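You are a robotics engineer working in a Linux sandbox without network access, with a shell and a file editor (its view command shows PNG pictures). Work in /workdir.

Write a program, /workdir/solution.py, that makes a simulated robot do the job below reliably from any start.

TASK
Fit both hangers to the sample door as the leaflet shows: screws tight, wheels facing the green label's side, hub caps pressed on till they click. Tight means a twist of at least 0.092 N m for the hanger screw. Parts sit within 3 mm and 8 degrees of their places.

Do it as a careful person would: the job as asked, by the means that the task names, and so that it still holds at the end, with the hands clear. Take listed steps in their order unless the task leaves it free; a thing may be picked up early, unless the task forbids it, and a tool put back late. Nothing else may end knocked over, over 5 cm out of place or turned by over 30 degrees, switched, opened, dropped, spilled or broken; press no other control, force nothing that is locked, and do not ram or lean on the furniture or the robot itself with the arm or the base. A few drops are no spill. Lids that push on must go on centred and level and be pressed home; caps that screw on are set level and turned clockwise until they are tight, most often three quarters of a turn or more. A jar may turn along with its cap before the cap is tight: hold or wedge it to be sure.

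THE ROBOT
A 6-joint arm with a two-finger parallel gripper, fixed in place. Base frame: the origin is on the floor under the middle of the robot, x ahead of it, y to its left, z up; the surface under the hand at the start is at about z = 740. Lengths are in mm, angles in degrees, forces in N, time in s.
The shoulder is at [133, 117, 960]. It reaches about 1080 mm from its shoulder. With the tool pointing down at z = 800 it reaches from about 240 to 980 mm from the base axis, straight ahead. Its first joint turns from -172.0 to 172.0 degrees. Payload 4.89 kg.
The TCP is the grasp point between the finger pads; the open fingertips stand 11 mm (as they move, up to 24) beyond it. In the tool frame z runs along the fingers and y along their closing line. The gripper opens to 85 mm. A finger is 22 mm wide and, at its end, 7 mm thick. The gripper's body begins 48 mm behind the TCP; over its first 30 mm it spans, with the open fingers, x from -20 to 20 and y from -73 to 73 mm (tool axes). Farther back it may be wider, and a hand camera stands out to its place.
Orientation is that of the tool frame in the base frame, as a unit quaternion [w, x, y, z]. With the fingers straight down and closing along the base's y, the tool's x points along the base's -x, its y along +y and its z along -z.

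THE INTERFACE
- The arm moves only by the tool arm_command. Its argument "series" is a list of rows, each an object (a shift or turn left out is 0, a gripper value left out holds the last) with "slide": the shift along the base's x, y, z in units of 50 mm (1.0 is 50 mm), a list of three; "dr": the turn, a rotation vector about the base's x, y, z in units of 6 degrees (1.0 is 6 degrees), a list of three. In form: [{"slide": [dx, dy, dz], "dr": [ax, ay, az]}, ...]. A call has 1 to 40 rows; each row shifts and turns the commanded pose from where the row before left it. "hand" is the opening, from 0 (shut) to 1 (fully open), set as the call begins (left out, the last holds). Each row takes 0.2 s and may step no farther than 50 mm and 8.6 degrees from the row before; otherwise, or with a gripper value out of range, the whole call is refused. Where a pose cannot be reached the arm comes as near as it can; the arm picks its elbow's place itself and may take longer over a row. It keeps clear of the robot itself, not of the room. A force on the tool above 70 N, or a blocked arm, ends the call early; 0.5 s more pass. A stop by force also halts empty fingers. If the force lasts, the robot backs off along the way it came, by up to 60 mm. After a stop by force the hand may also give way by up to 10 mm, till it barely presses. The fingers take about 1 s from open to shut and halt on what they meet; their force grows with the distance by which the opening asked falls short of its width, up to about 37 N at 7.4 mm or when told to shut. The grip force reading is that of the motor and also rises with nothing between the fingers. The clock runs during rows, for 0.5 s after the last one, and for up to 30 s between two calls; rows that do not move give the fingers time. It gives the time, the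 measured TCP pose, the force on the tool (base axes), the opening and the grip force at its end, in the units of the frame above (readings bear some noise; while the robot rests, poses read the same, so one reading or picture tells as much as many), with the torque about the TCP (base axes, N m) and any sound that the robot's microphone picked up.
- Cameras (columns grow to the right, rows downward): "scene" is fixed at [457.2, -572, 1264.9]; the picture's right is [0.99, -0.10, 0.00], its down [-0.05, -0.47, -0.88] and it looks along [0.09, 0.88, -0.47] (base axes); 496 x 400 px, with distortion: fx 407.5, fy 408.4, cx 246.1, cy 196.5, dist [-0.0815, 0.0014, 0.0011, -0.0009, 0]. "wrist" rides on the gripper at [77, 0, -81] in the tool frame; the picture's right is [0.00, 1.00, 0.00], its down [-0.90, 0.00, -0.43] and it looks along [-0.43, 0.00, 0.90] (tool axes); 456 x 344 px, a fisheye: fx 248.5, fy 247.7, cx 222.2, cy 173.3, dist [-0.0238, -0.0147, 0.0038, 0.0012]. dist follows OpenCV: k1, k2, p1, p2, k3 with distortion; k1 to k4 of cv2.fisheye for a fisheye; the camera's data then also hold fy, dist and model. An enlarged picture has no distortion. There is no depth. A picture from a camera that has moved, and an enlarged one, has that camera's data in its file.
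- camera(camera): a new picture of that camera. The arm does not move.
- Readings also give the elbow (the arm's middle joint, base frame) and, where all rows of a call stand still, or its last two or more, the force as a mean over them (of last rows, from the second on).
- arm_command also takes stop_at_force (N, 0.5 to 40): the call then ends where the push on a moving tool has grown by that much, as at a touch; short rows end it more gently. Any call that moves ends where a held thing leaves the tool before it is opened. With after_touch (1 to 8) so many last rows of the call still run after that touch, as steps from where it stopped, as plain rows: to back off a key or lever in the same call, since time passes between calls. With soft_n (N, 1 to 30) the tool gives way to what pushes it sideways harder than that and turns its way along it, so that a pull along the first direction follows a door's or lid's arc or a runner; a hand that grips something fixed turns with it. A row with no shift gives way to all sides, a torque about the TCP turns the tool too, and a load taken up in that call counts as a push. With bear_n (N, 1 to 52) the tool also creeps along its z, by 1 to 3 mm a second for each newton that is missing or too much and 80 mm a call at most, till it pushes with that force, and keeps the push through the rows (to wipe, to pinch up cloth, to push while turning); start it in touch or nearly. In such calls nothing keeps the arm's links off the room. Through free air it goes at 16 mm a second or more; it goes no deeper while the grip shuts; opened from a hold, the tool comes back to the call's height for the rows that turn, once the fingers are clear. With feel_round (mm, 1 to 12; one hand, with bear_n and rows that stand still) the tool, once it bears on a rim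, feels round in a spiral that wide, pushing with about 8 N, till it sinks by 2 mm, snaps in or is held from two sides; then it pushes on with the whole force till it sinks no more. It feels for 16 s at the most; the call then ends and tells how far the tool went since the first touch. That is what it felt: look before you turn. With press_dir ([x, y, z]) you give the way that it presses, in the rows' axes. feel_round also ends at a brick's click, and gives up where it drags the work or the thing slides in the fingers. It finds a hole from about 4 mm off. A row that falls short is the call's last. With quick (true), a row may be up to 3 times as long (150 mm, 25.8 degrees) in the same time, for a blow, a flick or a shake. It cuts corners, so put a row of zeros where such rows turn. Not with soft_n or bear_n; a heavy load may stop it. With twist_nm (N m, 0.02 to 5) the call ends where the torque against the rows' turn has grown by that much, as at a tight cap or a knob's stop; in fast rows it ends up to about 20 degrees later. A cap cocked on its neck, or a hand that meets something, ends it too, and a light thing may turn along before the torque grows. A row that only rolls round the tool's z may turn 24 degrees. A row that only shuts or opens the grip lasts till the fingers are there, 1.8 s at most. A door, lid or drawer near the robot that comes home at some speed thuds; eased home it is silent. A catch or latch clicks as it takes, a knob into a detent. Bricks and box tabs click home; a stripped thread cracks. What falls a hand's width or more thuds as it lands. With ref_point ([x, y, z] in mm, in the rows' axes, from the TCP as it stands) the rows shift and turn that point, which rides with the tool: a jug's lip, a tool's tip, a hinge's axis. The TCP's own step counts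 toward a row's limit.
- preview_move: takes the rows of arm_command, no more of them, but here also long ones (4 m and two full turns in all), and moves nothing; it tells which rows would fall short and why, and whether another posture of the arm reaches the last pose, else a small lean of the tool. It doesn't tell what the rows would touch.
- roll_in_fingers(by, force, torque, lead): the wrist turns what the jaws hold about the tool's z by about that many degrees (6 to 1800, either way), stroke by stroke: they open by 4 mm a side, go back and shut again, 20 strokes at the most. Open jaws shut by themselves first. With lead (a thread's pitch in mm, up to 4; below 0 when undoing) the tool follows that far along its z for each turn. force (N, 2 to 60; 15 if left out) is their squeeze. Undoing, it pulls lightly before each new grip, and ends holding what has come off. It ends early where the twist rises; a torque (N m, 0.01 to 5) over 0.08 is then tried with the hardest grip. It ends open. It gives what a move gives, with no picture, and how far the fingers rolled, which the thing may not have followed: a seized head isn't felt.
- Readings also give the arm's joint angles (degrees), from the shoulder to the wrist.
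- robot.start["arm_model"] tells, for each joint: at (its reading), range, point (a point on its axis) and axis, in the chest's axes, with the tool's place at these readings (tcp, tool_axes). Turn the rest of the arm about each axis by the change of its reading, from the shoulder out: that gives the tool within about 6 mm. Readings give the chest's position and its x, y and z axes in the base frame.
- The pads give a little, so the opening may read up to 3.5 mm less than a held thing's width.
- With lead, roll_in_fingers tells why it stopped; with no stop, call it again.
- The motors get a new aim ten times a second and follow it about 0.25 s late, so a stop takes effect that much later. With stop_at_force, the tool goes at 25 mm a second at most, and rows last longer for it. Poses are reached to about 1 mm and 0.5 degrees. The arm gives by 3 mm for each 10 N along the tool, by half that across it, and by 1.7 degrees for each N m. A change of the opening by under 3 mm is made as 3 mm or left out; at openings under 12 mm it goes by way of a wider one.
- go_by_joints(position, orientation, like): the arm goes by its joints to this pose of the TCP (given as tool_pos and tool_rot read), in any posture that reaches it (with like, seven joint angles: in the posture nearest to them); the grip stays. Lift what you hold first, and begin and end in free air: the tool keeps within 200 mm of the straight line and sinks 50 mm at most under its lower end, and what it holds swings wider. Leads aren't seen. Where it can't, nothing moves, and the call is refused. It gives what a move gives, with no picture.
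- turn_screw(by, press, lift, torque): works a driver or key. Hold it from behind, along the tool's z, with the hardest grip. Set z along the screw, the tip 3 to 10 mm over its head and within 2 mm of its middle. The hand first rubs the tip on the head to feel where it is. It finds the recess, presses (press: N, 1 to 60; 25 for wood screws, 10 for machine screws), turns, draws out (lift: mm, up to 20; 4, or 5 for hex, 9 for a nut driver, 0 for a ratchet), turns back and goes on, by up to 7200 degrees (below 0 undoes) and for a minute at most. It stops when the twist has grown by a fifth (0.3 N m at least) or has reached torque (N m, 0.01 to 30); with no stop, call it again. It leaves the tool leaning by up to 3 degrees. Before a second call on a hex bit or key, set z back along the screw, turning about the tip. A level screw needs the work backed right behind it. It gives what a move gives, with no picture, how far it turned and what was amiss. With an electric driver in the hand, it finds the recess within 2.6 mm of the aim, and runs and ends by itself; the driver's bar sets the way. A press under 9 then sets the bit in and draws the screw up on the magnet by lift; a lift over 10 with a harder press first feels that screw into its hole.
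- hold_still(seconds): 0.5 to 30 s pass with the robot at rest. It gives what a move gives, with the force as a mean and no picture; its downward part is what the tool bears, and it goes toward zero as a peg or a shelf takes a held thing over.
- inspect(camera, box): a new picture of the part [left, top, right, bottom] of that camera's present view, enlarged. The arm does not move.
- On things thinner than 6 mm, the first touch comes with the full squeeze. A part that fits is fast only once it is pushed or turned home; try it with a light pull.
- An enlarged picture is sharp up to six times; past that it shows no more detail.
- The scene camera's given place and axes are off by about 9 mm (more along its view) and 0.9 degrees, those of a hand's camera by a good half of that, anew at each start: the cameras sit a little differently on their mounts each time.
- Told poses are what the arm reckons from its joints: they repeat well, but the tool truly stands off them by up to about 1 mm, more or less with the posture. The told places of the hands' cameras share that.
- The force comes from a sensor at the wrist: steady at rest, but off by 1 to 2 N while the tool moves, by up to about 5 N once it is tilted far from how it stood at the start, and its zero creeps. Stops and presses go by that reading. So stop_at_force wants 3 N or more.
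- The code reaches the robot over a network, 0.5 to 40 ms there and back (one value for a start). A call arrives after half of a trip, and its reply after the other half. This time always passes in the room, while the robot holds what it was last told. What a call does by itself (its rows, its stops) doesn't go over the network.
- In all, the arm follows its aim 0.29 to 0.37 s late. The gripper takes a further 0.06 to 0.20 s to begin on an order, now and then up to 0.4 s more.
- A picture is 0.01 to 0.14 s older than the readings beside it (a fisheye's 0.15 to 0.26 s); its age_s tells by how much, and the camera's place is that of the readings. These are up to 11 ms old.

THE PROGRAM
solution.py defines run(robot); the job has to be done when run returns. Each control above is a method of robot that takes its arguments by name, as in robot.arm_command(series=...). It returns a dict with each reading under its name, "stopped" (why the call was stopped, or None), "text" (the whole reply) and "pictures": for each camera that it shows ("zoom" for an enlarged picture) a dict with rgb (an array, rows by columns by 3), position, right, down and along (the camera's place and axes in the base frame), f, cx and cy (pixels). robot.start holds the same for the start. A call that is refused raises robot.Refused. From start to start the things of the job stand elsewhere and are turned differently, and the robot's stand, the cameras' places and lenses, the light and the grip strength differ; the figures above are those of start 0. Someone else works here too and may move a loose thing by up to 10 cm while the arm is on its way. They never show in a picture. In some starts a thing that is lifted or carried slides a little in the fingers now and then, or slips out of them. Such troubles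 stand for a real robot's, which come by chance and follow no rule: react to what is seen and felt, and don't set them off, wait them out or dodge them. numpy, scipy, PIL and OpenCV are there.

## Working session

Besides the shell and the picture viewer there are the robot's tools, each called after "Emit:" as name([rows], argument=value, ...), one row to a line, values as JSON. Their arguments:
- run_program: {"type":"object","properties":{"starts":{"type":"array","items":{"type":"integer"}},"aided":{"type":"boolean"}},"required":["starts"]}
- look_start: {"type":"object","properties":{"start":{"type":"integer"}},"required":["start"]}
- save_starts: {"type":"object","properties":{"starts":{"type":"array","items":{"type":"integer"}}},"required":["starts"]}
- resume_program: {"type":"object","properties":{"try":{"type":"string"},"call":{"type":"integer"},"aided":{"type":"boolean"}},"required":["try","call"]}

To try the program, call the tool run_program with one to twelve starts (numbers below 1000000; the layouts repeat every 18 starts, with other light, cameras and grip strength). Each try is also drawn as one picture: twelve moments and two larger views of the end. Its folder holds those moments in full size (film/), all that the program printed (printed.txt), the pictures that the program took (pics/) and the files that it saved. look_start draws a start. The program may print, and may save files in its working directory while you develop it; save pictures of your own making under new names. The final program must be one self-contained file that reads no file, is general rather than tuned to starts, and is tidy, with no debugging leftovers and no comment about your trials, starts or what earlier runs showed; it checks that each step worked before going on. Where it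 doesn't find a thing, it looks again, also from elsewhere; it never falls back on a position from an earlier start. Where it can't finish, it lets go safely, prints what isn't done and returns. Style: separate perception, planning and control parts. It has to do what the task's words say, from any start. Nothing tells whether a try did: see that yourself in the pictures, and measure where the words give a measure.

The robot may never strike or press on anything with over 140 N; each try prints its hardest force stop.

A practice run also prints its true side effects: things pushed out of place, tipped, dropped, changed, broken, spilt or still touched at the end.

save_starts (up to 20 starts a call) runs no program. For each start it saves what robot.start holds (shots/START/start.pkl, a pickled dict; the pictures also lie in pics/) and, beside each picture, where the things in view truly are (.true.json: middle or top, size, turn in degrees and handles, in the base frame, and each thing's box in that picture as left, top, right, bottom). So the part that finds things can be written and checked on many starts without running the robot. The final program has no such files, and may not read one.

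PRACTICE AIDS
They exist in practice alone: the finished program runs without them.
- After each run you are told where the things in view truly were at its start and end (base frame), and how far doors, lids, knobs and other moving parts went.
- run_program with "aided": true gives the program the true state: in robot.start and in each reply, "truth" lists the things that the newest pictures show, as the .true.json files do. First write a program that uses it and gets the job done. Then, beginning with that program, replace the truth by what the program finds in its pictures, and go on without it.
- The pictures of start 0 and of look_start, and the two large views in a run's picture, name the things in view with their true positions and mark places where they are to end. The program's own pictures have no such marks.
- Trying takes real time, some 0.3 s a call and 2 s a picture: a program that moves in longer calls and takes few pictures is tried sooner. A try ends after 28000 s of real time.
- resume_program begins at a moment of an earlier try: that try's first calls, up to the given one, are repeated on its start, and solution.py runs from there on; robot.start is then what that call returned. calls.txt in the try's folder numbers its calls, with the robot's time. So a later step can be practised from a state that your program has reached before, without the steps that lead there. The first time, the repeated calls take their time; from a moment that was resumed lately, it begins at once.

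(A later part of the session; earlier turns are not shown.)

```bash
cd /workdir && cat src/f_control.py src/g_scout.py
```

```text
# =====================================================================================
# Control: the arm and its camera
# =====================================================================================

GIVE = np.diag([0.15, 0.15, 0.3])  # mm for each N, in the tool frame


class Setback(Exception):
    """A step did not work out."""


class Arm:
    """Moves by absolute poses and keeps the newest readings."""

    def __init__(self, robot):
        self.robot, self.now = robot, robot.start
        self.resting, self.sounds = True, []
        self.chance = np.random.default_rng(1)

    @property
    def T(self):
        w, x, y, z = self.now["tool_rot"]
        return pose(self.now["tool_pos"], Rotation.from_quat([x, y, z, w]).as_matrix())

    @property
    def p(self):
        return np.array(self.now["tool_pos"], float)

    @property
    def opening(self):
        return self.now["opening"]

    @property
    def force(self):
        return np.array(self.now.get("mean force", self.now["contact_force"]), float)

    def ask(self, control, **arguments):
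        try:
            return getattr(self.robot, control)(**arguments)
        except self.robot.Refused as why:
            raise Setback(f"the robot refused a call ({why})") from why

    def call(self, control, **arguments):
        self.now = self.ask(control, **arguments)
        self.resting = control == "hold_still"
        self.sounds += [line for line in self.now["text"].split("\n") if line.startswith("heard")]
        return self.now

    def heard(self, *sounds):
        return any(sound in line for sound in sounds for line in self.sounds)

    def rest(self):
        if not self.resting:
            self.call("hold_still", seconds=0.5)

    @staticmethod
    def rows(A, B, step=40.0, turn_step=8.3):
        d, w = B[:3, 3] - A[:3, 3], turn_vector(B[:3, :3] @ A[:3, :3].T)
        n = int(max(1, np.ceil(norm(d) / step - 0.01), np.ceil(norm(w) / turn_step)))
        return [{"slide": (d / n / 50).tolist(), "dr": (w / n / 6).tolist()}] * n

    def send(self, rows, **options):
        """Run the rows; returns why they were stopped, or None."""
        for i in range(0, len(rows), 40):
            if self.call("arm_command", series=rows[i:i + 40], **options)["stopped"]:
                break
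        return self.now["stopped"]

    def reaches(self, poses):
        """Whether the robot itself sees no hindrance on the way through these poses."""
        poses = [self.T, *poses[:-1:len(poses) // 38 + 1], poses[-1]]
        rows = [row for A, B in zip(poses, poses[1:]) for row in self.rows(A, B, np.inf, np.inf)]
        return "short" not in self.ask("preview_move", series=rows)["text"]

    def go(self, *targets, step=30.0, **options):
        poses = [self.T, *targets]
        return self.send([row for A, B in zip(poses, poses[1:]) for row in self.rows(A, B, step)], **options)

    def shift(self, d, step=10.0, **options):
        return self.send(self.rows(np.eye(4), pose(d), step), **options)

    def set_opening(self, mm):
        self.send([{}], hand=float(np.clip(mm / 85, 0, 1)))

    def settle(self, T, way, point=(0, 0, 0), tolerance=0.3):
        """Bring a point of the tool frame exactly to its place, across the way of approach.

        The joints skip very small steps, so each correction rides on a short move out and back."""
        for i in range(12):
            error = carry(T, point) - carry(self.T, point)
            askew, allowed = turn_vector(T @ inv(self.T)), tolerance + 0.02 * i
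            if norm(error - (error @ way) * way) < allowed and abs(error @ way) < 0.9 and norm(askew) < 1.7 * allowed:
                return
            askew *= (0.6 if norm(askew) < 1.2 else 1.0) * (norm(askew) > 1.4 * allowed)
            error -= np.cross(np.radians(askew), self.T[:3, :3] @ point)
            error *= 0.45 if norm(error) < 1.3 else 0.9
            out = 2.5 * self.chance.choice([-1.0, 1.0], 3)
            out += (-3.0 - out @ way) * way
            if self.send(self.rows(np.eye(4), small_pose(np.r_[out + error, askew])) + [{}] + self.rows(np.eye(4), pose(-out))):
                raise Setback("the hand met something")

    def touch(self, way, distance, force=3.0, step=1.0):
        """Go along a way till something is felt, then rest. Returns whether something was."""
        stopped = self.shift(way * distance, step, stop_at_force=force)
        self.rest()
        return bool(stopped)


class Eye:
    """Takes enlarged pictures with the wrist camera."""

    def __init__(self, arm, start):
        self.arm, self.lens = arm, start["pictures"]["wrist"]
        self.told = inv(arm.T) @ camera_pose(self.lens)
        self.mount = self.told.copy()

    @property
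    def sight(self):
        """The camera's mount, tipped to the part of its picture that the fingers leave free."""
        return self.mount @ turned(X, 10)

    def look(self, point, radius):
        """A view of the ball of that radius round the point."""
        self.arm.rest()
        local = carry(inv(self.arm.T @ self.mount), point)
        rim = lens_pixels(self.lens, local + ring(radius, 0, n=12) @ swing(Z, local).T)
        return self.look_box((rim.max(0) + rim.min(0)) / 2, max(38.0, np.ptp(rim, axis=0).max() / 2))

    def look_box(self, centre, half):
        self.arm.rest()
        size = np.array(self.lens["rgb"].shape[1::-1])
        half = min(half, size.min() / 2)
        centre = np.clip(centre, half, size - half)
        bounds = [int(round(v)) for v in (*(centre - half), *(centre + half))]
        picture = self.arm.ask("inspect", camera="wrist", box=bounds)["pictures"]["zoom"]
        tool = pose(self.arm.p, camera_pose(picture)[:3, :3] @ self.told[:3, :3].T)
        return View(picture, tool, self.mount, hand_blockers(self.arm.opening, tool))

    def aimed(self, point, distance, R):
        """The tool pose, turned as R, that has the point on the camera's axis."""
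        camera = pose(R=R) @ self.mount
        return pose(point - distance * camera[:3, 2] - camera[:3, 3], R)


class Rig:
    """The arm, its camera and what it holds (posed in the tool frame), moved along planned routes."""

    def __init__(self, robot):
        self.arm, self.bench = Arm(robot), Bench()
        self.eye = Eye(self.arm, robot.start)
        self.planner = Planner(Kinematics(robot.start), self.bench)
        self.held = None

    def body(self):
        hand = hand_boxes(self.arm.opening)
        return Boxes.join(hand, self.held.boxes) if self.held else hand

    def travel(self, T, opening=None):
        """Go to a pose, slowly where things are near, to arrive with that opening. Returns whether there was a route."""
        if opening and opening < self.arm.opening - 2:
            self.arm.set_opening(opening)
        for legs in itertools.islice(self.planner.routes(self.arm.T, T, self.body()), 10):
            poses = np.concatenate([[self.arm.T], *legs])
            if self.held and not self.bench.over_table(poses[:, :3, 3]) or legs and not self.arm.reaches(poses[1:]):
                continue
            rows = []
            for leg in legs:
                strides = np.clip(self.planner.clearance(leg, self.body()) // 11, 1, 3).astype(int)
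                i = 0
                while i < len(leg) - 1:
                    j = min(i + strides[i:i + 4].min(), len(leg) - 1)
                    rows += self.arm.rows(leg[i], leg[j])
                    i = j
                rows.append({})
            if rows and (self.arm.send(rows) or norm(self.arm.p - T[:3, 3]) > 5):
                raise Setback("a move was cut short")
            if opening and opening > self.arm.opening + 1:
                self.arm.set_opening(opening)
            return True
        return False

    def face(self, point, radius, distance, wish=Z, without=()):
        """Bring the camera to where it sees a ball. Returns whether there is such a place."""
        places = self.planner.viewpoints(point, radius, distance, self.eye.sight, self.body(), self.arm.T, wish, without)
        return any(self.travel(T) for T in itertools.islice(places, 0, 60, 5))

    def look(self, point, radius, but=(), loose=True):
        """A view that knows what may stand in its way, but for the given things and perhaps the loose parts."""
        view = self.eye.look(point, radius)
        things = [*self.bench.placed.values(), *(thing for thing in self.bench.loose if loose and thing.kind)]
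        view.blockers += [(thing.shape, thing.T, 1.0 if thing in self.bench.loose else -0.5) for thing in things if thing not in but]
        if self.held and self.held not in but:
            view.blockers.append((self.held.shape, view.tool @ self.held.T, 1.0))
        return view


# =====================================================================================
# Control: looking round
# =====================================================================================

TALLEST, LITTER = 275.0, 35.0


class Scout:
    """Takes the camera round and keeps the knowledge of the bench up to date."""

    def __init__(self, rig):
        self.rig, self.bench, self.zones = rig, rig.bench, rig.planner.zones

    def direction(self, x, y, z):
        """A direction given in the door's axes."""
        return self.bench.door[:3, :3] @ unit([x, y, z])

    def survey(self):
        """Find the door, the leaflet and the driver from high up, then calibrate the camera on the door."""
        rig, bench = self.rig, self.bench
        self.zones["unknown"] = Boxes.round(box((330, 1500), 1500, (TABLE, TABLE + TALLEST)))
        rig.arm.go(shifted(rig.arm.T, [0, 0, max(0.0, TABLE + 370 - rig.arm.p[2])]))
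        self.set_door(self.seek_door())
        overviews = []
        self.seek_tall_things(overviews)
        del self.zones["unknown"]
        self.calibrate()
        for view in overviews:
            view.T = view.tool @ rig.eye.mount
        self.note_tall_things(overviews)
        self.study_driver()

    def seek_door(self):
        rig = self.rig
        for reach, azimuth in itertools.product((470, 400, 560), (15, -25, 50, -60)):
            if not rig.travel(turned(Z, azimuth) @ pose([reach, 0, TABLE + 370], rot(Y, -20) @ DOWN)):
                continue
            for column in (0.49, 0.73, 0.25):
                centre = np.array(rig.eye.lens["rgb"].shape[1::-1]) * [column, 0.44]
                for guess in green_labels(rig.eye.look_box(centre, 85), TABLE):
                    door = find_door(rig.eye.look(carry(guess, [0, 0, -40]), 230), TABLE)
                    if door is not None:
                        return door
        raise Setback("the door is not to be seen")

    def set_door(self, T):
        self.bench.placed.update(door=Thing(DOOR, T, boxes=DOOR_BOXES), feet=Thing(DOOR_FEET, T))
        self.zones["walls"] = NO_GO.at(T)
        self.zones["litter"] = Boxes.round(WORK_SPACE * [1, 1, 0] + np.sign(WORK_SPACE) * [0, 0, LITTER] - [0, 0, DOOR_HEIGHT]).at(T)

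    def seek_tall_things(self, views):
        for side, (x, y) in itertools.product((0.5, 0.1, 0.9), ((180, -180), (-200, -180), (0, -150), (-330, 0), (330, 0))):
            spot = carry(self.bench.door, [x, y, -DOOR_HEIGHT])
            if self.rig.face(spot, 1, 620, self.direction(0, side, 1)):
                views.append(self.rig.look(spot, 420, but=[self.bench.placed.get(name) for name in ("leaflet", "block", "driver")]))
            if len(views) > 1 and self.note_tall_things(views):
                return
        raise Setback("the leaflet or the driver is not to be seen")

    def note_tall_things(self, views):
        """Place the leaflet and the driver as these views show them. Returns whether both show."""
        leaflet = find_leaflet(views, self.bench.door, self.bench.table)
        block = next((T for T in (find_driver(view, self.bench.table) for view in views[::-1]) if T is not None), None)
        if leaflet is not None:
            self.bench.placed["leaflet"] = Thing(LEAFLET, leaflet, boxes=LEAFLET_BOXES)
        if block is not None:
            self.set_driver(block, block @ IN_BLOCK)
        return leaflet is not None and block is not None

    def set_driver(self, block, driver):
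        self.bench.placed.update(block=Thing(TOOL_BLOCK, block), driver=Thing(DRIVER, driver, boxes=DRIVER_BOXES))

    def calibrate(self):
        """Fit the camera's mount, the door and the table's height to close views from many sides."""
        rig, door, views = self.rig, self.bench.placed["door"], []
        postures = ((0, -42, 170), (0, 25, 150), (75, 0, 190), (150, 10, 170), (-75, 0, 160), (-40, -25, 260), (40, -20, 200), (-140, 10, 200))
        for i, (yaw, lean, distance) in enumerate(postures):
            for x in RECESSES[::(-1) ** i]:
                spot = carry(door.T, [x, 0, 0])
                if len(views) < 11 and rig.travel(rig.eye.aimed(spot, distance, door.T[:3, :3] @ rot(Z, yaw - 90) @ rot(Y, lean) @ DOWN)):
                    views.append(rig.look(spot, 75, but=[door]))
        if len(views) < 5:
            raise Setback("the door cannot be seen from near")
        rig.eye.mount, T = calibrate(views, rig.eye.told, door.T)
        log('calibrated', len(views), (inv(rig.eye.told) @ rig.eye.mount)[:3, 3], T[:3, 3], turn_vector(T), np.array([edge_score([v], DOOR, T)[0] for v in views]))  #DBG
        self.bench.table = T[2, 3] - DOOR_HEIGHT
        self.set_door(pose(T[:3, 3], rot(Z, heading(T[:3, 0]))))

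    def study_driver(self):
        """Look closely at the driver in its block, wherever near its last place it now stands."""
        rig, bench = self.rig, self.bench
        for radius, side in ((150, (0, 0.5, 1)), (260, (0, 0.4, 1)), (260, (-0.5, 0.2, 1)), (400, (0.3, 0.3, 1))):
            both = [bench.placed["block"], bench.placed["driver"]]
            spot = carry(both[0].T, [0, 0, 120])
            if not rig.face(spot, 1, 230 + radius, self.direction(*side), both):
                continue
            view = rig.look(spot, radius, but=both)
            T = find_driver(view, bench.table)
            if T is not None:
                driver = fit_pose([view], DRIVER, T @ IN_BLOCK, (2, 2, 0, 0, 0, 2))
                view.blockers.append((DRIVER, driver, 0.5))
                self.set_driver(fit_pose([view], TOOL_BLOCK, T, (2, 2, 0, 0, 0, 2)), driver)
                log('driver', driver[:3, 3], heading(driver[:3, 0]), bench.placed['block'].T[:3, 3], heading(bench.placed['block'].T[:3, 0]))  #DBG
                return
        raise Setback("the driver is not to be seen")

    def take_in(self, view):
        """Bring the list of loose things up to date with a view of the table."""
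        bench = self.bench
        bare, things = split_table(view, bench.door, bench.table)
        scale = view.scale(view.on_level(view.size / 2, bench.table))
        for thing in list(bench.loose):
            own = view.silhouette(thing.shape, thing.T)
            if own.any() and bare[own].mean() > (0.2 if thing.kind else 0.6):
                if not thing.kind or slide_search([view], thing.shape, thing.T, X, Y, 2.5, 0.5)[1] < 0.42:
                    bench.forget(thing)
        for blob in pieces(things):
            for thing in bench.loose:
                blob &= ~view.silhouette(thing.shape, thing.T, 5 * scale)
            blob = thick(blob, 3.5 * scale)
            if blob.any():
                place, halves = footprint(view, blob, bench.table)
                if halves.min() > SLIVER:
                    self.examine(place[:3, 3], min(halves.max(), 100))

    def examine(self, spot, radius):
        bench = self.bench
        found = things_at(self.rig.look(spot, radius + 45), spot, radius, bench.door, bench.table)
        for thing in found:
            bench.add(thing)
        log('examined', spot.round(), [(t.kind.name if t.kind else np.ptp(t.shape.corners, axis=0).round(), t.middle[:2].round()) for t in found])  #DBG

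    def scan(self, near, enough, reach=np.inf, side=(0, 0.1, 1)):
        """Go over the table, outward from a place, till enough is found. Returns whether it is."""
        cells = self.bench.cells()
        cells = cells[np.linalg.norm((cells - near)[:, :2], axis=1) < reach]
        while len(cells) and not enough():
            first = cells[np.argmin(np.linalg.norm(cells - near, axis=1))]
            spot = first
            for _ in range(2):
                spot = cells[(np.linalg.norm(cells - spot, axis=1) < 190) & (np.linalg.norm(cells - first, axis=1) < 300)].mean(0)
            spot = cells[np.argmin(np.linalg.norm(cells - spot, axis=1))]
            seen = np.zeros(len(cells), bool)
            if self.rig.face(spot, 12, 440, self.direction(*side)):
                view = self.rig.look(spot, 200, loose=False)
                self.take_in(view)
                seen = view.within(~view.covered(), cells) & view.inside(view.pixels(cells), 8)
            if seen.sum() < 4:
                seen |= np.linalg.norm(cells - spot, axis=1) < 60
            log('scan', carry(inv(self.bench.door), spot).round(), seen.sum(), len(cells))  #DBG
            cells = cells[~seen]
        return enough()

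    def close_views(self, spot, radius, but=()):
        """A view of a ball from above and, if there is room, one from the side."""
        views = []
        for distance, side in ((290, (0, 0.1, 1)), (200, (0, 0.8, 1))):
            if not self.rig.face(spot, radius, distance, self.direction(*side), but):
                break
            if not views:
                self.take_in(self.rig.look(spot, 130, loose=False))
            views.append(self.rig.look(spot, radius + 15, but=but))
        return views

    def scan_astray(self, kind, near, enough, reach=np.inf):
        """Look for parts on the door and on or against other things, till enough is found. Returns whether it is."""
        door, table = self.bench.door, self.bench.table
        places = [(door @ pose([x, 0, 3]), (50, 20)) for x in (-135, -45, 45, 135)]
        places += [(door @ pose([x, y, -DOOR_HEIGHT]), (42, 36)) for x in (-130, 130) for y in (-50, 50)]
        places += [(self.bench.placed["block"].T @ pose([0, 0, BLOCK_HEIGHT]), (35, 52))]
        places += [(pose([*thing.middle[:2], table], rot(Z, heading(thing.T[:3, 0]))), np.ptp(thing.shape.corners, axis=0)[:2] / 2 + 10)
                   for thing in self.bench.loose if thing.kind is not kind]
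        for place, halves in sorted(places, key=lambda pair: norm((pair[0][:3, 3] - near)[:2])):
            if enough() or norm((place[:3, 3] - near)[:2]) > reach:
                break
            spot = carry(place, [0, 0, 8])
            views = self.close_views(spot, max(halves) + kind.shape.radius / 2, self.bench.parts(None))
            T = find_astray(views, kind, place, np.minimum(halves, 70)) if len(views) > 1 and not enough() else None
            if T is not None and all(thing.gap(carry(T, kind.shape.middle)) > 0 for thing in self.bench.things if thing.kind):
                self.bench.add(Thing(kind.shape, T, kind, astray=True))
        return enough()

    def seek(self, kind, near, count):
        """Search ever more widely till so many loose parts of a kind are known."""
        def enough():
            return len(self.bench.parts(kind)) >= count

        if self.scan(near, enough, 220) or self.scan_astray(kind, near, enough, 160) or self.scan(near, enough):
            return
        for side in ((0.45, 0.3, 1), (-0.45, -0.1, 1)):
            if self.scan_astray(kind, near, enough):
                return
            self.bench.forget(*self.bench.parts(None))
            if self.scan(near, enough, side=side):
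                return

    def study(self, part):
        """Look at a loose part and its neighbours from near. Returns whether it is there."""
        views = self.close_views(part.middle, part.shape.radius, [part])
        T = find_lie(views, part.kind, part.middle, self.bench.table) if views and part in self.bench.loose else None
        if T is None:
            self.bench.forget(part)
            return False
        part.T, part.troubles = T, part.troubles + 1
        return True

    def find(self, kind, near, count):
        """One of so many loose parts of a kind, freshly studied; one that has gone astray comes first."""
        self.bench.forget(*(part for part in self.bench.parts(kind) if part.astray or part.troubles > 3))
        for _ in range(6):
            self.seek(kind, near, count)
            parts = self.bench.parts(kind)
            if not parts:
                break
            part = min(parts, key=lambda thing: (not thing.astray, norm(thing.middle - near) + 300 * thing.troubles))
            near, count = part.middle, min(count, len(parts))
            if part.astray or self.study(part):
                return part
        raise Setback(f"no {kind.name} is to be seen")

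    def shortfall(self, site, beyond=0.0):
        """How far the part at a site stands short of its place, or None if it is not there. It may have gone so far beyond."""
        rig, shape, shorts = self.rig, site.kind.shape, []
        home, way = self.bench.door @ site.place, self.direction(*site.way)
        middle, own = carry(home, shape.middle), [self.bench.placed.get(site.name)]
        for side in ((0, 1, 1), (0.7, 0.6, 1), (-0.7, 0.6, 1)):
            if rig.face(middle + [0, 0, shape.radius], 1, 180, self.direction(*side), own):
                view = rig.look(middle - way * site.depth / 2, shape.radius + site.depth / 2 + 8, but=own)
                T, score = find_fitted(view, shape, shifted(home, way * beyond), way, site.depth + beyond)
                shorts += [((carry(home, shape.corners) - carry(T, shape.corners)) @ way).max()] * int(score > 0.47)
                log('check', site.name, round(score, 2), 'short', np.array(shorts), (T - home)[:3, 3], turn_vector(T @ inv(home)), draw=(view, shape, T))  #DBG
                if shorts and shorts[-1] < site.leeway:
                    break
        return min(shorts, default=None)
```

```bash
cd /workdir && cat src/h_fitter.py
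```

```text
# =====================================================================================
# Control: handling the parts
# =====================================================================================

NUDGES = ((0, 0), (0, 0), (1, 0), (-1, 0), (0, 1), (0, -1), (2, 0), (-2, 0))


class Fitter:
    """Picks parts up, lays them down and puts them into their sites."""

    def __init__(self, rig, scout):
        self.rig, self.arm, self.bench, self.scout = rig, rig.arm, rig.bench, scout
        self.grasper = Grasper(rig.planner)
        self.hold = self.lying = None
        self.rescues = 0

    def fetch(self, site, near, count):
        """Take one of so many parts so that it can go into the site, laying it anew first where that is needed."""
        for _ in range(6):
            part = self.scout.find(site.kind, near, count)
            holds = [] if part.astray else self.grasper.direct_holds(part, site)
            staging = None if part.astray or holds and holds[0].cost < FAIR_HOLD else self.grasper.staging(part, site)
            log('holds', part.kind.name, carry(inv(self.bench.door), part.middle).round(), len(holds), holds[:1] and describe(holds[0], part), 'staging', staging and (describe(staging[0], part), staging[1][:3, 3], staging[2]))  #DBG
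            if staging:
                self.pick(part, staging[:1])
                near = self.set_down([staging[1:]])
            elif holds:
                return self.pick(part, holds[:10])
            else:
                near = self.bring_out(part)
        raise Setback(f"a {site.kind.name} cannot be laid right")

    def bring_out(self, part):
        """Lift or push a part out of a tight place, by turns. Returns where to look for it."""
        holds = self.grasper.holds(part, rough=True)
        log('rough', len(holds), holds[:1] and describe(holds[0], part))  #DBG
        self.rescues += 1
        if not holds or self.rescues % 3 == 0 and self.grasper.shoves(part):
            return self.shove(part)
        self.pick(part, holds[:30:3])
        return self.empty_hand()

    def shove(self, part):
        """Push a part into the open. Returns where to look for it."""
        rig, arm = self.rig, self.arm
        arm.set_opening(0)
        for W, d in self.grasper.shoves(part)[:30:3]:
            if rig.travel(shifted(W, [0, 0, HOVER])):
                log('shove', W[:3, 3], W[:3, 2], d)  #DBG
                if not arm.go(shifted(W, [0, 0, 3]), step=4, stop_at_force=5):
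                    arm.settle(shifted(W, [0, 0, 3]), -Z, tolerance=0.6)
                    arm.touch(-Z, 7)
                    arm.shift([0, 0, 1.5])
                    arm.shift(d, step=4, stop_at_force=7)
                arm.shift([0, 0, W[2, 3] + HOVER - arm.p[2]], step=7)
                part.T = shifted(part.T, (arm.p - W[:3, 3]) * [1, 1, 0])
                arm.set_opening(30)
                return part.middle
        raise Setback(f"the hand cannot get at a {part.kind.name}")

    def pick(self, part, holds):
        rig, arm, shape = self.rig, self.arm, part.shape
        hold = next((h for h in holds if rig.travel(shifted(part.T @ inv(h.G), [0, 0, HOVER]), h.opening)), None)
        if hold is None:
            raise Setback(f"there is no way to a {part.kind.name}")
        view = rig.look(part.middle, shape.radius + 12, but=[part])
        turn = 0 if part.kind.round and abs(part.T[2, 2]) > 0.99 else 4
        T = fit_pose([view], shape, slide_search([view], shape, part.T, X, Y, 3, 0.5)[0], (2, 2, 0, 0, 0, turn))
        log('last look', (T - part.T)[:3, 3], turn_vector(T @ inv(part.T))[2].round(1), np.array(edge_score([view], shape, T)), draw=(view, shape, T))  #DBG
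        if edge_score([view], shape, T)[0] < 0.38:
            raise Setback(f"a {part.kind.name} has been moved")
        try:
            self.grip(part, T, hold)
        finally:
            arm.shift([0, 0, (T @ inv(hold.G))[2, 3] + HOVER - arm.p[2]], step=7)
        if not hold.rough:
            self.check_grip()

    def grip(self, part, T, hold):
        """Go down round a part and shut the fingers on it. Low holds take their height from a touch of the table."""
        arm, W = self.arm, T @ inv(hold.G)
        above = shifted(W, [0, 0, 3])
        arm.go(shifted(W, [0, 0, 30]), step=10)
        if arm.go(above, step=4, stop_at_force=8):
            raise Setback(f"the hand met something at a {part.kind.name}")
        arm.settle(above, -Z)
        rise = hold.gap + (finger_reach(hold.grip.width) - finger_reach(hold.opening)) * -W[2, 2]
        if hold.gap < 3 and arm.touch(-Z, arm.p[2] - W[2, 3] + rise + 2.5):
            T = shifted(T, [0, 0, np.clip(arm.p[2] + rise - W[2, 3], -1.5, 1.5)])
            log('table', round(arm.p[2] + rise - W[2, 3], 2), 'rise', round(rise, 2))  #DBG
        arm.shift([0, 0, (T @ inv(hold.G))[2, 3] - arm.p[2]])
        arm.set_opening(0)
        off = carry(inv(arm.T) @ T, hold.grip.centre) - carry(hold.G, hold.grip.centre)
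        log('gripped', arm.opening, off)  #DBG
        if not (arm.opening > 2 if hold.rough else -2.5 < arm.opening - hold.grip.width < 1.5):
            arm.set_opening(hold.opening)
            raise Setback(f"the fingers missed a {part.kind.name}")
        self.bench.forget(part)
        self.hold, self.lying = hold, self.grasper.as_it_lies(part)
        self.rig.held = Thing(part.shape, shifted(hold.G, off * [1, 0, 1]), part.kind)

    def check_grip(self):
        """See where the part sits between the pads; a part that has left them, or slid far, is a setback."""
        held, grip = self.rig.held, self.hold.grip
        self.arm.rest()
        if abs(self.arm.opening - grip.width) > 2.5:
            raise Setback(f"a {held.kind.name} slipped")
        view = self.rig.look(carry(self.arm.T, held.middle), held.shape.radius + 14, but=[held])
        G, score = find_in_hand([view], held.shape, held.T, grip.centre)
        log(draw=(view, held.shape, view.tool @ G))  #DBG
        if score > 0.38:
            held.T = G
        if score < 0.3 or norm(carry(G, grip.centre) - carry(self.hold.G, grip.centre)) > 4:
            raise Setback(f"a {held.kind.name} slid in the fingers")

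    def release(self, retreat):
        self.arm.set_opening(self.hold.opening)
        self.rig.held = self.hold = None
        self.arm.shift(retreat, step=7)

    def set_down(self, places):
        """Lay the held part at the first of these places that there is a way to. Returns where it lies."""
        rig, arm, held = self.rig, self.arm, self.rig.held
        for T, drop in places:
            W = shifted(T @ inv(self.hold.G), [0, 0, drop])
            if rig.travel(shifted(W, [0, 0, HOVER])):
                if not arm.go(shifted(W, [0, 0, 6]), step=4, stop_at_force=5):
                    arm.touch(-Z, 10)
                arm.shift([0, 0, 1])
                self.release([0, 0, HOVER])
                self.bench.loose.append(Thing(held.shape, T, held.kind))
                return T[:3, 3]
        raise Setback(f"there is no place for a {held.kind.name}")

    def empty_hand(self):
        """Lay down what is still in the fingers. Returns where to look for it."""
        self.arm.call("hold_still", seconds=1.5)
        if self.arm.opening < 2:
            self.rig.held = self.hold = None
            self.arm.set_opening(20)
            return self.arm.p
        spots = self.grasper.free_spots(self.arm.p)
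        return self.set_down((T, 0) for T in self.grasper.set_downs(self.hold, self.lying, 0, spots)[::3])

    def insert(self, site):
        """Put the held part into its site and let it go."""
        arm, way = self.arm, self.scout.direction(*site.way)
        home = self.approach(site, way)
        try:
            self.seat(site, home, way)
        except Setback:
            arm.shift(-way * (site.depth + STANDOFF - (home @ inv(self.rig.held.T) - arm.T)[:3, 3] @ way), step=4)
            raise
        self.release(-WITHDRAW * arm.T[:3, 2])

    def approach(self, site, way):
        """Bring the part before its site, sighting the site on the way. Returns the part's pose at home."""
        rig, host, shape = self.rig, self.bench.placed[site.host], site.kind.shape
        for home, _ in self.grasper.goals(site, self.hold._replace(G=rig.held.T), -1.5)[:6]:
            outside, views = shifted(home @ inv(rig.held.T), -way * (site.depth + STANDOFF)), []
            for rise in (45, 0):
                if rig.travel(shifted(outside, [0, 0, rise])):
                    views.append(rig.look(carry(home, shape.middle), shape.radius + 20, but=[host]))
            if norm(self.arm.p - outside[:3, 3]) < 5:
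                self.check_grip()
                axes = swing(Z, carry(home, shape.middle) - views[-1].eye)
                T = fit_pose(views, host.shape, host.T, (0.8, 0.8, 0, 0, 0, 0), axes, (2.5, 2.0, 1.2, 0.7, 0.4, 0.3))
                log('host', (T - host.T)[:3, 3], np.array(edge_score(views, host.shape, T)), 'q', self.arm.now['joint angles'], draw=(views[-1], host.shape, T))  #DBG
                return shifted(home, (T - host.T)[:3, 3])
        raise Setback(f"there is no way to the {site.name}")

    def seat(self, site, home, way):
        """Feel the part into its site, aiming anew after each miss."""
        arm, held = self.arm, self.rig.held
        inward = home[:3, :3].T @ way
        lead = held.shape.middle + inward * ((held.shape.corners - held.shape.middle) @ inward).max()
        ray = unit(carry(home, lead) - (home @ inv(held.T) @ self.rig.eye.mount)[:3, 3])
        across = unit(np.cross(way, ray))
        axes = np.c_[np.cross(across, way), across, way]
        for nudge in NUDGES:
            W = shifted(home @ inv(held.T), axes[:, :2] @ nudge * site.play)
            ready = shifted(W, -way * (site.depth + 3))
            if arm.go(ready, step=4, stop_at_force=6):
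                break
            arm.sounds.clear()
            arm.settle(ready, way, carry(held.T, lead), min(0.35, 0.5 * site.play))
            for force in site.forces:
                arm.touch(way, (W[:3, 3] - arm.p) @ way + 5, force)
                short = (W[:3, 3] - arm.p) @ way
                log('touch', nudge, force, 'short', round(short, 2), (arm.T - W)[:3, 3], turn_vector(arm.T @ inv(W)), arm.force)  #DBG
                if short < -3.5:
                    raise Setback(f"the {site.name} is not where it was felt for")
                if short < min(site.depth / 2.7, 2.2):
                    return
            if abs(ray @ way) > 0.5:
                self.sight_on_rim(site, home, axes)
            arm.shift(-way * (site.depth + 3 - short), step=4)
            if abs(ray @ way) <= 0.5:
                self.check_grip()
        raise Setback(f"the {site.name} does not go in")

    def sight_on_rim(self, site, home, axes):
        """Correct the held part's pose while it rests on the mouth of its site, which fixes its distance."""
        held, way = self.rig.held, axes[:, 2]
        view = self.rig.look(carry(self.arm.T, held.middle), held.shape.radius + 6, but=[held])
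        T = view.tool @ held.T
        if site.kind is BRACKETS:
            T = shifted(T, way * ((home - T)[:3, 3] @ way - site.depth))
        T = slide_search([view], held.shape, T, axes[:, 0], axes[:, 1], 5, 0.25)[0]
        T = fit_pose([view], held.shape, T, (2, 2, 0, 0, 0, 0 if held.kind.round else 2), axes, (0.6, 0.4, 0.3))
        log('on rim', (T - home)[:3, 3], turn_vector(T @ inv(home)), np.array(edge_score([view], held.shape, T)), draw=(view, held.shape, T))  #DBG
        if edge_score([view], held.shape, T)[0] > 0.4:
            held.T = inv(view.tool) @ T

    def press(self, site, short, force):
        """Press on a part that stands short of its place with the shut fingertips, up to a force. Returns whether it clicked."""
        rig, arm, way = self.rig, self.arm, self.scout.direction(*site.way)
        point = carry(self.bench.door @ site.place, site.crown) - way * short
        arm.set_opening(0)
        W = next((W for W in self.grasper.pokes(point, way, arm.T) if rig.travel(shifted(W, -way * POKE_STANDOFF))), None)
        if W is None:
            raise Setback("there is no way to press a part home")
        arm.sounds.clear()
        arm.settle(shifted(W, -way * POKE_STANDOFF), way, tolerance=0.6)
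        idle, give = arm.force, W[:3, :3] @ GIVE @ W[:3, :3].T
        arm.touch(way, POKE_STANDOFF + 6, 4)
        log('poke', (arm.T - W)[:3, 3], turn_vector(W @ inv(pose(R=DOWN))), arm.force - idle)  #DBG
        for _ in range(25 + int(short)):
            push = idle - arm.force
            if arm.heard("snap", "click") or push @ way > force or (arm.p - W[:3, 3]) @ way > 9 + short:
                break
            arm.shift(give @ (6 * way - 0.6 * (push - (push @ way) * way)))
        log('pressed', (arm.T - W)[:3, 3], arm.force - idle, arm.sounds)  #DBG
        clicked = arm.heard("snap", "click")
        arm.shift(give @ (arm.force - idle), step=3)
        arm.go(shifted(W, -way * POKE_STANDOFF), step=5)
        return clicked


# =====================================================================================
# Control: the electric driver
# =====================================================================================

class Driver:
    """Takes the driver from its block, drives screws with it and puts it back."""

    GRIP_HEIGHT, OPENING = DRIVER_LENGTH - 19, 70.0

    def __init__(self, rig, scout):
        self.rig, self.arm, self.bench, self.scout = rig, rig.arm, rig.bench, scout

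    @property
    def in_hand(self):
        return bool(self.rig.held) and self.rig.held.shape is DRIVER

    def take(self):
        """Grip it from above, with the camera on a side from which the way bar does not hide the tip."""
        rig, arm = self.rig, self.arm
        self.scout.study_driver()
        driver = self.bench.placed["driver"]
        tools = [pose([0, 0, self.GRIP_HEIGHT], rot(Z, yaw) @ DOWN) for yaw in (90, 270, 0, 180)]
        slack = rig.planner.kinematics.slack(rig.planner.kinematics.joints(driver.T @ np.array(tools)))
        room = rig.planner.clearance(driver.T @ np.array(tools), hand_boxes(self.OPENING), [driver])
        order = [i for i in np.argsort(np.arange(4) // 2 * 100 - slack) if room[i] > 5]
        tool = next((tools[i] for i in order if rig.travel(shifted(driver.T @ tools[i], [0, 0, 65]), self.OPENING)), None)
        if tool is None:
            raise Setback("there is no way to the driver")
        view = rig.look(carry(driver.T, [0, 0, 190]), 55, but=[driver])
        T = fit_pose([view], DRIVER, driver.T, (2, 2, 0, 0, 0, 2), reaches=(4, 2, 1.2, 0.7, 0.4))
        log('driver top', (T - driver.T)[:3, 3], turn_vector(T @ inv(driver.T)), np.array(edge_score([view], DRIVER, T)), draw=(view, DRIVER, T))  #DBG
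        if edge_score([view], DRIVER, T)[0] < 0.38:
            raise Setback("the driver has been moved")
        W = T @ tool
        arm.go(shifted(W, [0, 0, 45]))
        if not arm.go(W, step=4, stop_at_force=8):
            arm.settle(W, -Z, tolerance=0.4)
            arm.set_opening(0)
        if abs(arm.opening - DRIVER_WIDTH) > 2.5:
            arm.set_opening(self.OPENING)
            arm.go(shifted(W, [0, 0, 65]), step=10)
            raise Setback("the fingers missed the driver")
        self.bench.forget(driver)
        rig.held = Thing(DRIVER, inv(tool), boxes=DRIVER_BOXES)
        arm.shift([0, 0, BLOCK_HEIGHT + 30], step=8)

    def check_grip(self):
        """See where the tip is. Returns how far the driver leans in the fingers."""
        rig, held = self.rig, self.rig.held
        self.arm.rest()
        if abs(self.arm.opening - DRIVER_WIDTH) > 2.5:
            raise Setback("the driver slipped")
        views = [rig.look(carry(self.arm.T @ held.T, [0, 0, z]), 40, but=[held]) for z in (60, self.GRIP_HEIGHT)]
        T = views[0].tool @ find_in_hand(views, DRIVER, held.T, [0, 0, self.GRIP_HEIGHT])[0]
        T = fit_pose(views, DRIVER, T, (1, 0.4, 1, 0.4, 1, 0.5), views[0].tool[:3, :3])
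        log('driver in hand', (inv(views[0].tool) @ T)[:3, 3], turn_vector(inv(views[0].tool) @ T @ inv(held.T)), np.array(edge_score(views, DRIVER, T)), draw=(views[0], DRIVER, T))  #DBG
        log(draw=(views[1], DRIVER, T))  #DBG
        held.T = inv(views[0].tool) @ T
        return angle_between(held.T[:3, 2], -Z)

    def upright_over(self, point, R):
        """The tool pose, turned as R, that has the tip at the point; leaning toward the robot where the reach needs that."""
        for lean in np.arange(0, 6, 0.5):
            leaning = rot(np.cross(point, Z), lean) @ R
            T = pose(point - leaning @ self.rig.held.T[:3, 3], leaning)
            if self.rig.planner.slack(T)[0] > 4:
                break
        return T

    def drive(self, site):
        """Drive the screw that stands at a site. Returns whether it sank home and resists the twist that is asked."""
        rig, arm = self.rig, self.arm
        head = carry(self.bench.door @ site.place, [0, 0, SCREW.corners[:, 2].max()])
        turns = [rot(Z, yaw) @ DOWN for yaw in range(0, 360, 20)]
        poses = np.array([self.upright_over(head + [0, 0, 30], R) for R in turns])
        room = np.minimum(rig.planner.clearance(pose([0, 0, -45]) @ poses, hand_boxes(DRIVER_WIDTH)), 30)
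        order = np.argsort(np.abs(rig.planner.kinematics.joints(poses)[:, 5]) / 10 - room)
        R = next((turns[i] for i in order[:6] if room[i] > 8 and rig.travel(poses[i])), None)
        if R is None or self.check_grip() > 3:
            raise Setback(f"the driver cannot be set on the {site.name}")
        ready, tight = self.upright_over(head + [0, 0, 6], R), False
        if not arm.go(ready, step=4, stop_at_force=5):
            arm.settle(ready, -Z, rig.held.T[:3, 3], 0.5)
            arm.sounds.clear()
            arm.call("turn_screw", by=3600, press=12, lift=4, torque=0.3)
            sunk = ready[2, 3] - arm.p[2]
            log('driven', round(sunk, 1), arm.now['stopped'], arm.sounds, (arm.T - ready)[:3, 3], turn_vector(arm.T @ inv(ready)), 'lean', round(angle_between(ready[:3, 2], -Z), 1))  #DBG
            tight = sunk > 6 + SCREW_STANDING - SCREW_TIGHT and arm.heard("click") and self.twist() > 1.5 * TIGHT_TWIST
            arm.shift([0, 0, max(sunk, 4)], step=6)
        arm.go(self.upright_over(head + [0, 0, 30], R), step=8)
        return tight

    def twist(self):
        """The torque with which the screw resists a slight turn of the driver."""
        arm, most, steps = self.arm, 0.0, 0
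        while most < 2 * TIGHT_TWIST and steps < 4:
            arm.send(arm.rows(np.eye(4), turned(Z, -0.8)))
            most, steps = max(most, arm.now["torque"][2]), steps + 1
        arm.send(arm.rows(np.eye(4), turned(Z, 0.8 * steps)))
        log('twist', most, steps, arm.now['torque'])  #DBG
        return most

    def put_back(self):
        rig, arm, block = self.rig, self.arm, self.bench.placed["block"]
        R = block.T[:3, :3] @ rig.held.T[:3, :3].T
        R = swing(R[:, 2], -Z) @ R
        if not rig.travel(self.upright_over(carry(block.T, [0, 0, BLOCK_HEIGHT + 45]), R)):
            raise Setback("there is no way to the driver's block")
        self.check_grip()
        view = rig.look(carry(block.T, [0, 0, BLOCK_HEIGHT]), 75, but=[block])
        T = fit_pose([view], TOOL_BLOCK, slide_search([view], TOOL_BLOCK, block.T, X, Y, 6, 1)[0], (2, 2, 0, 0, 0, 2))
        log('block', (T - block.T)[:3, 3], np.array(edge_score([view], TOOL_BLOCK, T)), draw=(view, TOOL_BLOCK, T))  #DBG
        R = swing(R @ rig.held.T[:3, 2], Z) @ R
        for nudge in NUDGES[1:]:
            ready = self.upright_over(carry(T, [*np.multiply(nudge, 2.0), BLOCK_HEIGHT + 6]), R)
            arm.go(ready, step=8)
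            arm.settle(ready, -Z, rig.held.T[:3, 3], 0.4)
            for force in (5, 8):
                arm.touch(-Z, carry(arm.T, rig.held.T[:3, 3])[2] - self.bench.table, force, step=2.5)
                height = carry(arm.T, rig.held.T[:3, 3])[2] - self.bench.table
                log('driver down', nudge, force, round(height, 1), arm.force)  #DBG
                if height < 20:
                    arm.set_opening(self.OPENING)
                    self.scout.set_driver(T, T @ IN_BLOCK)
                    rig.held = None
                    arm.shift(-70 * arm.T[:3, 2], step=10)
                    return
            arm.go(ready, step=6)
        raise Setback("the driver does not go into its block")
```

```bash
cd /workdir && cat src/i_job.py dev/dh.py dev/lib.py dev/sum.sh dev/res.sh dev/ed.py
```

```text
# =====================================================================================
# The job
# =====================================================================================

Step = namedtuple("Step", "name work site")
TRIES = 12


class Job:
    """Follows the leaflet: brackets, screws, posts, wheels, caps."""

    def __init__(self, robot):
        self.rig = Rig(robot)
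        self.bench, self.scout = self.rig.bench, Scout(self.rig)
        self.fitter, self.driver = Fitter(self.rig, self.scout), Driver(self.rig, self.scout)
        self.sites, self.steps, self.done = leaflet_sites(), [], set()
        self.left_at = None
        for kind in KINDS:
            self.steps += [Step(f"fit the {site.name}", self.fit, site) for site in self.sites if site.kind is kind]
            self.steps += [Step(f"tighten the {site.name}", self.tighten, site) for site in self.sites if site.kind is kind is SCREWS]

    def to_do(self):
        return [step for step in self.steps if step.name not in self.done]

    def unfitted(self, kind):
        return sum(site.kind is kind and site.name not in self.bench.placed for site in self.sites)

    def look_round(self):
        self.scout.survey()
        self.scout.scan(self.bench.door[:3, 3], lambda: all(len(self.bench.parts(kind)) >= self.unfitted(kind) for kind in KINDS))

    def assemble(self):
        """Always work on the first step that is not known to be done."""
        tries = Counter()
        while self.to_do():
            step = self.to_do()[0]
            tries[step.name] += 1
            if tries[step.name] > TRIES:
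                raise Setback(f"all tries to {step.name} failed")
            try:
                log('====', step.name)  #DBG
                step.work(step.site)
                self.done.add(step.name)
            except Setback as why:
                print(f"Setback: {why}.")
                log('SETBACK', why, self.rig.arm.now['stopped'], self.rig.arm.sounds, 'at', carry(inv(self.bench.door), self.rig.arm.p).round())  #DBG
                self.doubt(step)

    def doubt(self, step):
        """After a setback, have what the step builds on looked at again, unless that is screwed down."""
        if step.work == self.tighten:
            self.done.discard(f"fit the {step.site.name}")
        elif step.site.kind in (WHEELS, CAPS):
            self.done.discard(f"fit the {step.site.host}")

    def clear_hand(self):
        """Put away what is held, and note where that leaves a part."""
        if self.driver.in_hand:
            self.driver.put_back()
        elif self.rig.held:
            self.left_at = self.fitter.empty_hand()

    def fit(self, site):
        """Bring a part to a site, unless one may be there already, and see that it sits."""
        home = self.bench.door @ site.place
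        self.clear_hand()
        if site.name not in self.bench.placed:
            near, self.left_at = self.left_at, None
            if near is None or norm(near - home[:3, 3]) > 70:
                self.fitter.fetch(site, home[:3, 3] if near is None else near, self.unfitted(site.kind))
                self.fitter.insert(site)
        self.bench.placed[site.name] = Thing(site.kind.shape, home, site.kind)
        if not self.secure(site):
            del self.bench.placed[site.name]
            raise Setback(f"the {site.name} is not in its place")

    def secure(self, site):
        """Press a part home where it needs that. Returns whether it is seen to sit there."""
        is_cap, clicked = site.kind is CAPS, False
        for presses in range(4):
            short = self.scout.shortfall(site, (SCREW_STANDING - SCREW_TIGHT) * (site.kind is SCREWS))
            if short is None or short < site.leeway and (clicked or presses > 1 or not is_cap):
                return short is not None
            if site.crown:
                clicked |= self.fitter.press(site, short, 50 if is_cap else 10)
        return False

    def tighten(self, site):
        if not self.driver.in_hand:
            self.clear_hand()
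            self.driver.take()
        if not self.driver.drive(site):
            raise Setback(f"the {site.name} did not get tight")
        self.bench.placed[site.name].T = shifted(self.bench.door @ site.place, [0, 0, SCREW_TIGHT - SCREW_STANDING])

    def leave(self):
        """Put away what is still held and lift the hand clear."""
        self.clear_hand()
        if "door" in self.bench.placed:
            self.rig.face(self.bench.door[:3, 3], 1, 450, self.scout.direction(0, 0.6, 1))


def attempt(stage, tries):
    """Run a stage, again if it is cut short. Returns whether it came to its end."""
    for _ in range(tries):
        try:
            stage()
            return True
        except Setback as why:
            print(f"Stopped: {why}.")
            log('STOPPED', why)  #DBG
    return False


def run(robot):
    job = Job(robot)
    if attempt(job.look_round, 3):
        attempt(job.assemble, 1)
    attempt(job.leave, 3)
    missing = [step.name for step in job.to_do()]
    print("Not done: " + ", ".join(missing) + "." if missing else "Both hangers are fitted.")


np.set_printoptions(precision=2,suppress=True,linewidth=200)
import pickle,time
TRUTH=[]; NC=[0]; T0=time.time()
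def log(*a,draw=None):
    if a:
        with open('log.txt','a') as f: f.write(_re.sub(r'np\.float\d+\(([^)]*)\)|array\(([^)]*)\)',lambda m:m.group(1) or m.group(2),' '.join(map(str,(f'[{NC[0]}]',)+a)))+'\n')
    if draw:
        view,sh,T=draw; im=view.rgb[:,:,::-1].copy()
        for p in view.outline(sh,T)[1]: cv2.circle(im,tuple((p*16).round().astype(int)),8,(0,255,0) if sh is CAP else (0,0,255),-1,cv2.LINE_AA,4)
        cv2.imwrite(f'o{view.n:04d}.jpg',im)
        name={id(BRACKET):'bracket',id(SCREW):'hanger screw',id(POST):'post',id(WHEEL):'wheel',id(CAP):'cap',id(DRIVER):'screwdriver',id(TOOL_BLOCK):'tool block'}.get(id(sh),'door')
        m=carry(T,[0,0,153] if sh is DRIVER else sh.middle); c=[np.array(t['centre']) for t in TRUTH if t['name'].endswith(name) and 'centre' in t]
        if c:
            e=min(c,key=lambda p:norm(p-m))-m
            if norm(e)>1.6: _log('      truth-est',name,e.round(1),'tool',(e@view.tool[:3,:3]).round(1))
class Count:
    def __init__(s,r): s.r=r; s.start=r.start; s.Refused=r.Refused
    def __getattr__(s,k):
        def f(**kw):
            NC[0]+=1; out=getattr(s.r,k)(**kw)
            if out.get('truth') and k=='inspect': TRUTH[:]=out['truth']
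            if k!='preview_move':
                st=out.get('stopped'); h=[l for l in out['text'].split('\n') if l.startswith('heard')]
                if h or (st and 'stop_at_force' not in kw and k!='turn_screw'): log('   !',k,st,h)
            return out
        return f
_lb=Eye.look_box
def _look_box(self,*a,**k):
    v=_lb(self,*a,**k); v.n=NC[0]
    pickle.dump(dict(jpg=cv2.imencode('.png',v.rgb)[1],tool=v.tool,T=v.T,f=v.f,c=v.centre,op=self.arm.opening),open(f'v{NC[0]:04d}.pkl','wb')); return v
Eye.look_box=_look_box
_run=run
def run(robot):
    _run(Count(robot)); log('real',round(time.time()-T0),'cpu',round(time.process_time()))
def describe(h,part):
    W=part.T@inv(h.G); return dict(lean=round(angle_between(W[:3,2],-Z)),az=round(heading(-W[:3,2])),camup=bool(W[2,0]>-.01),w=h.grip.width,op=h.opening,cost=round(float(h.cost),1))
import re as _re
def _dump(job):
    b=job.bench; st={k:v for k,v in job.start.items() if k!='truth'}; w=dict(st['pictures']['wrist']); w['rgb']=np.zeros(w['rgb'].shape[:2]+(0,),np.uint8); st['pictures']={'wrist':w}
    pickle.dump(dict(start=st,mount=job.rig.eye.mount,table=b.table,placed={k:t.T for k,t in b.placed.items()},loose=[(t.kind and t.kind.name,t.T,None if t.kind else t.shape.corners) for t in b.loose],done=job.done,now={k:v for k,v in job.rig.arm.now.items() if k!='pictures'}),open(f's{NC[0]:04d}.pkl','wb'))
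_ji=Job.__init__
def _init(self,robot):
    _ji(self,robot); self.start=robot.start; JOB[:]=[self]
JOB=[]; Job.__init__=_init
_log=log
def log(*a,draw=None):
    if a and str(a[0]).startswith('====') and not JOB[0].rig.held: _dump(JOB[0])
    _log(*a,draw=draw)
def restore(robot,d):
    now=robot.start; robot.start=d['start']; job=Job(robot); job.rig.arm.now=now; job.rig.arm.resting=False; b=job.bench; K={k.name:k for k in KINDS}
    job.rig.eye.mount=d['mount']; b.table=d['table']; P=d['placed']; job.scout.set_door(P['door']); job.scout.set_driver(P['block'],P['driver'])
    b.placed['leaflet']=Thing(LEAFLET,P['leaflet'],boxes=LEAFLET_BOXES); job.done=d['done']
    for s in job.sites:
        if s.name in P: b.placed[s.name]=Thing(s.kind.shape,P[s.name],s.kind)
    b.loose=[Thing(K[k].shape,T,K[k]) if k else Thing(Shape([c],step=100),T) for k,T,c in d['loose']]
    return job
import glob,os,sys,json,pickle
for _f in sorted(glob.glob('/workdir/src/*.py')): exec(compile(open(_f).read(),_f,'exec'))
from mont import mont
np.set_printoptions(precision=2,suppress=True,linewidth=170)
def loadpic(f):
    c=json.load(open(f[:-4]+'.json'))
    for k in ('position','right','down','along'): c[k]=np.array(c[k])
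    c['rgb']=cv2.imread(f)[:,:,::-1].copy(); c['file']=f
    return c
def draw(view,items,k=1):
    im=cv2.resize(view.rgb[:,:,::-1].copy(),None,fx=k,fy=k,interpolation=cv2.INTER_CUBIC)
    for sh,T in items:
        for p in view.outline(sh,T)[1]:
            cv2.circle(im,tuple((((p+.5)*k-.5)*16).round().astype(int)),10,(0,0,255) if im[int(p[1]*k),int(p[0]*k),2]<1.5*im[int(p[1]*k),int(p[0]*k),1] else (0,255,0),-1,cv2.LINE_AA,4)
    return im
def loadview(f):
    d=pickle.load(open(f,'rb'))
    if 'jpg' in d: d['rgb']=cv2.imdecode(d['jpg'],1)
    v=View(dict(rgb=d['rgb'],f=d['f'],cx=d['c'][0],cy=d['c'][1]),d['tool'],inv(d['tool'])@d['T'])
    v.blockers=hand_blockers(d['op'],v.tool); v.d=d
    return v
def survey(s):
    d=glob.glob(f'/workdir/runs/03[789]_start{s}'); d=[x for x in sorted(d) if os.path.exists(x+'/door.npy')][-1]
    return np.load(d+'/door.npy'),[loadview(f) for f in sorted(glob.glob(d+'/v*.pkl'))]
def tiles(s):
    M,D,L,B=pickle.load(open('/workdir/dev/cal18.pkl','rb'))[s]
    vs=[v for v in survey(s)[1] if v.d['tag']=='t']
    for v in vs:
        v.T=v.tool@M; v.blockers+=[(DOOR,D,0),(DOOR_FEET,D,0),(LEAFLET,L,0),(PARKED_DRIVER,B,1)]
    return D,L,B,vs
def log(*a,draw=None):
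    if a and os.environ.get('V'): print(*a)
def describe(h,part):
    W=part.T@inv(h.G); return dict(lean=round(angle_between(W[:3,2],-Z)),az=round(heading(-W[:3,2])),camup=bool(W[2,0]>-.01),w=h.grip.width,op=h.opening,cost=round(float(h.cost),1))
class Fake:
    class Refused(Exception): pass
def state(f,view=None):
    d=pickle.load(open(f,'rb')); r=Fake(); r.start=d['start']; job=Job(r); b=job.bench; K={k.name:k for k in KINDS}
    job.rig.eye.mount=d['mount']; b.table=d['table']; P=d['placed']; job.scout.set_door(P['door']); job.scout.set_driver(P['block'],P['driver'])
    b.placed['leaflet']=Thing(LEAFLET,P['leaflet'],boxes=LEAFLET_BOXES); job.done=d['done']
    for s in job.sites:
        if s.name in P: b.placed[s.name]=Thing(s.kind.shape,P[s.name],s.kind)
    b.loose=[Thing(K[k].shape,T,K[k]) if k else Thing(Shape([c],step=100),T) for k,T,c in d['loose']]
    if 'now' in d: job.rig.arm.now=d['now']
    if view:
        v=loadview(view); q=Rotation.from_matrix(v.tool[:3,:3]).as_quat(); job.rig.arm.now=dict(tool_pos=v.tool[:3,3],tool_rot=q[[3,0,1,2]],opening=v.d['op'])
    return job
def listing(job):
    D=job.bench.door
    for t in job.bench.loose: print(t.kind.name if t.kind else np.ptp(t.shape.corners,axis=0).round(),carry(inv(D),t.middle)[:2].round(),end='; ')
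    print()
#!/bin/bash
# sum.sh RUNDIR...: the notable lines of the logs
for d in "$@"; do echo "## $d"; grep -E "SETBACK|STOPPED|Stopped|Not done|Both|real|Error|Traceback|  ! (arm|hold)" $d/log.txt $d/printed.txt -hs | grep -v "heard: snap'\]$" | cut -c1-150; done
#!/bin/bash
# res.sh RUN CALL [xN.py]: solution.py that goes on from the state saved at that call (xN.py may define go(job))
cd /workdir; python - "$@" <<'P'
import sys,base64
d=open(f'runs/{sys.argv[1]}/s{int(sys.argv[2]):04d}.pkl','rb').read()
open('dev/_r.py','w').write(f'''
import base64
def go(job): job.assemble()
def run(robot):
    NC[0]={int(sys.argv[2])}; job=restore(Count(robot),pickle.loads(base64.b64decode({base64.b64encode(d)!r})))
    try: go(job)
    except Setback as why: log('STOPPED',why)
    log('done',len(job.done))
'''+(open('dev/'+sys.argv[3]).read() if len(sys.argv)>3 else ''))
P
dev/mk3.sh _r.py

import os; os.chdir('/workdir')
def edit(p,*pairs):
    p='src/'+p; s=open(p).read()
    for a,b in pairs:
        assert s.count(a)==1,(p,a[:60],s.count(a)); s=s.replace(a,b)
    open(p,'w').write(s)
def between(p,a,b,new):
    p='src/'+p; s=open(p).read(); i=s.index(a); j=s.index(b,i+1) if b else len(s); open(p,'w').write(s[:i]+new+s[j:])
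```

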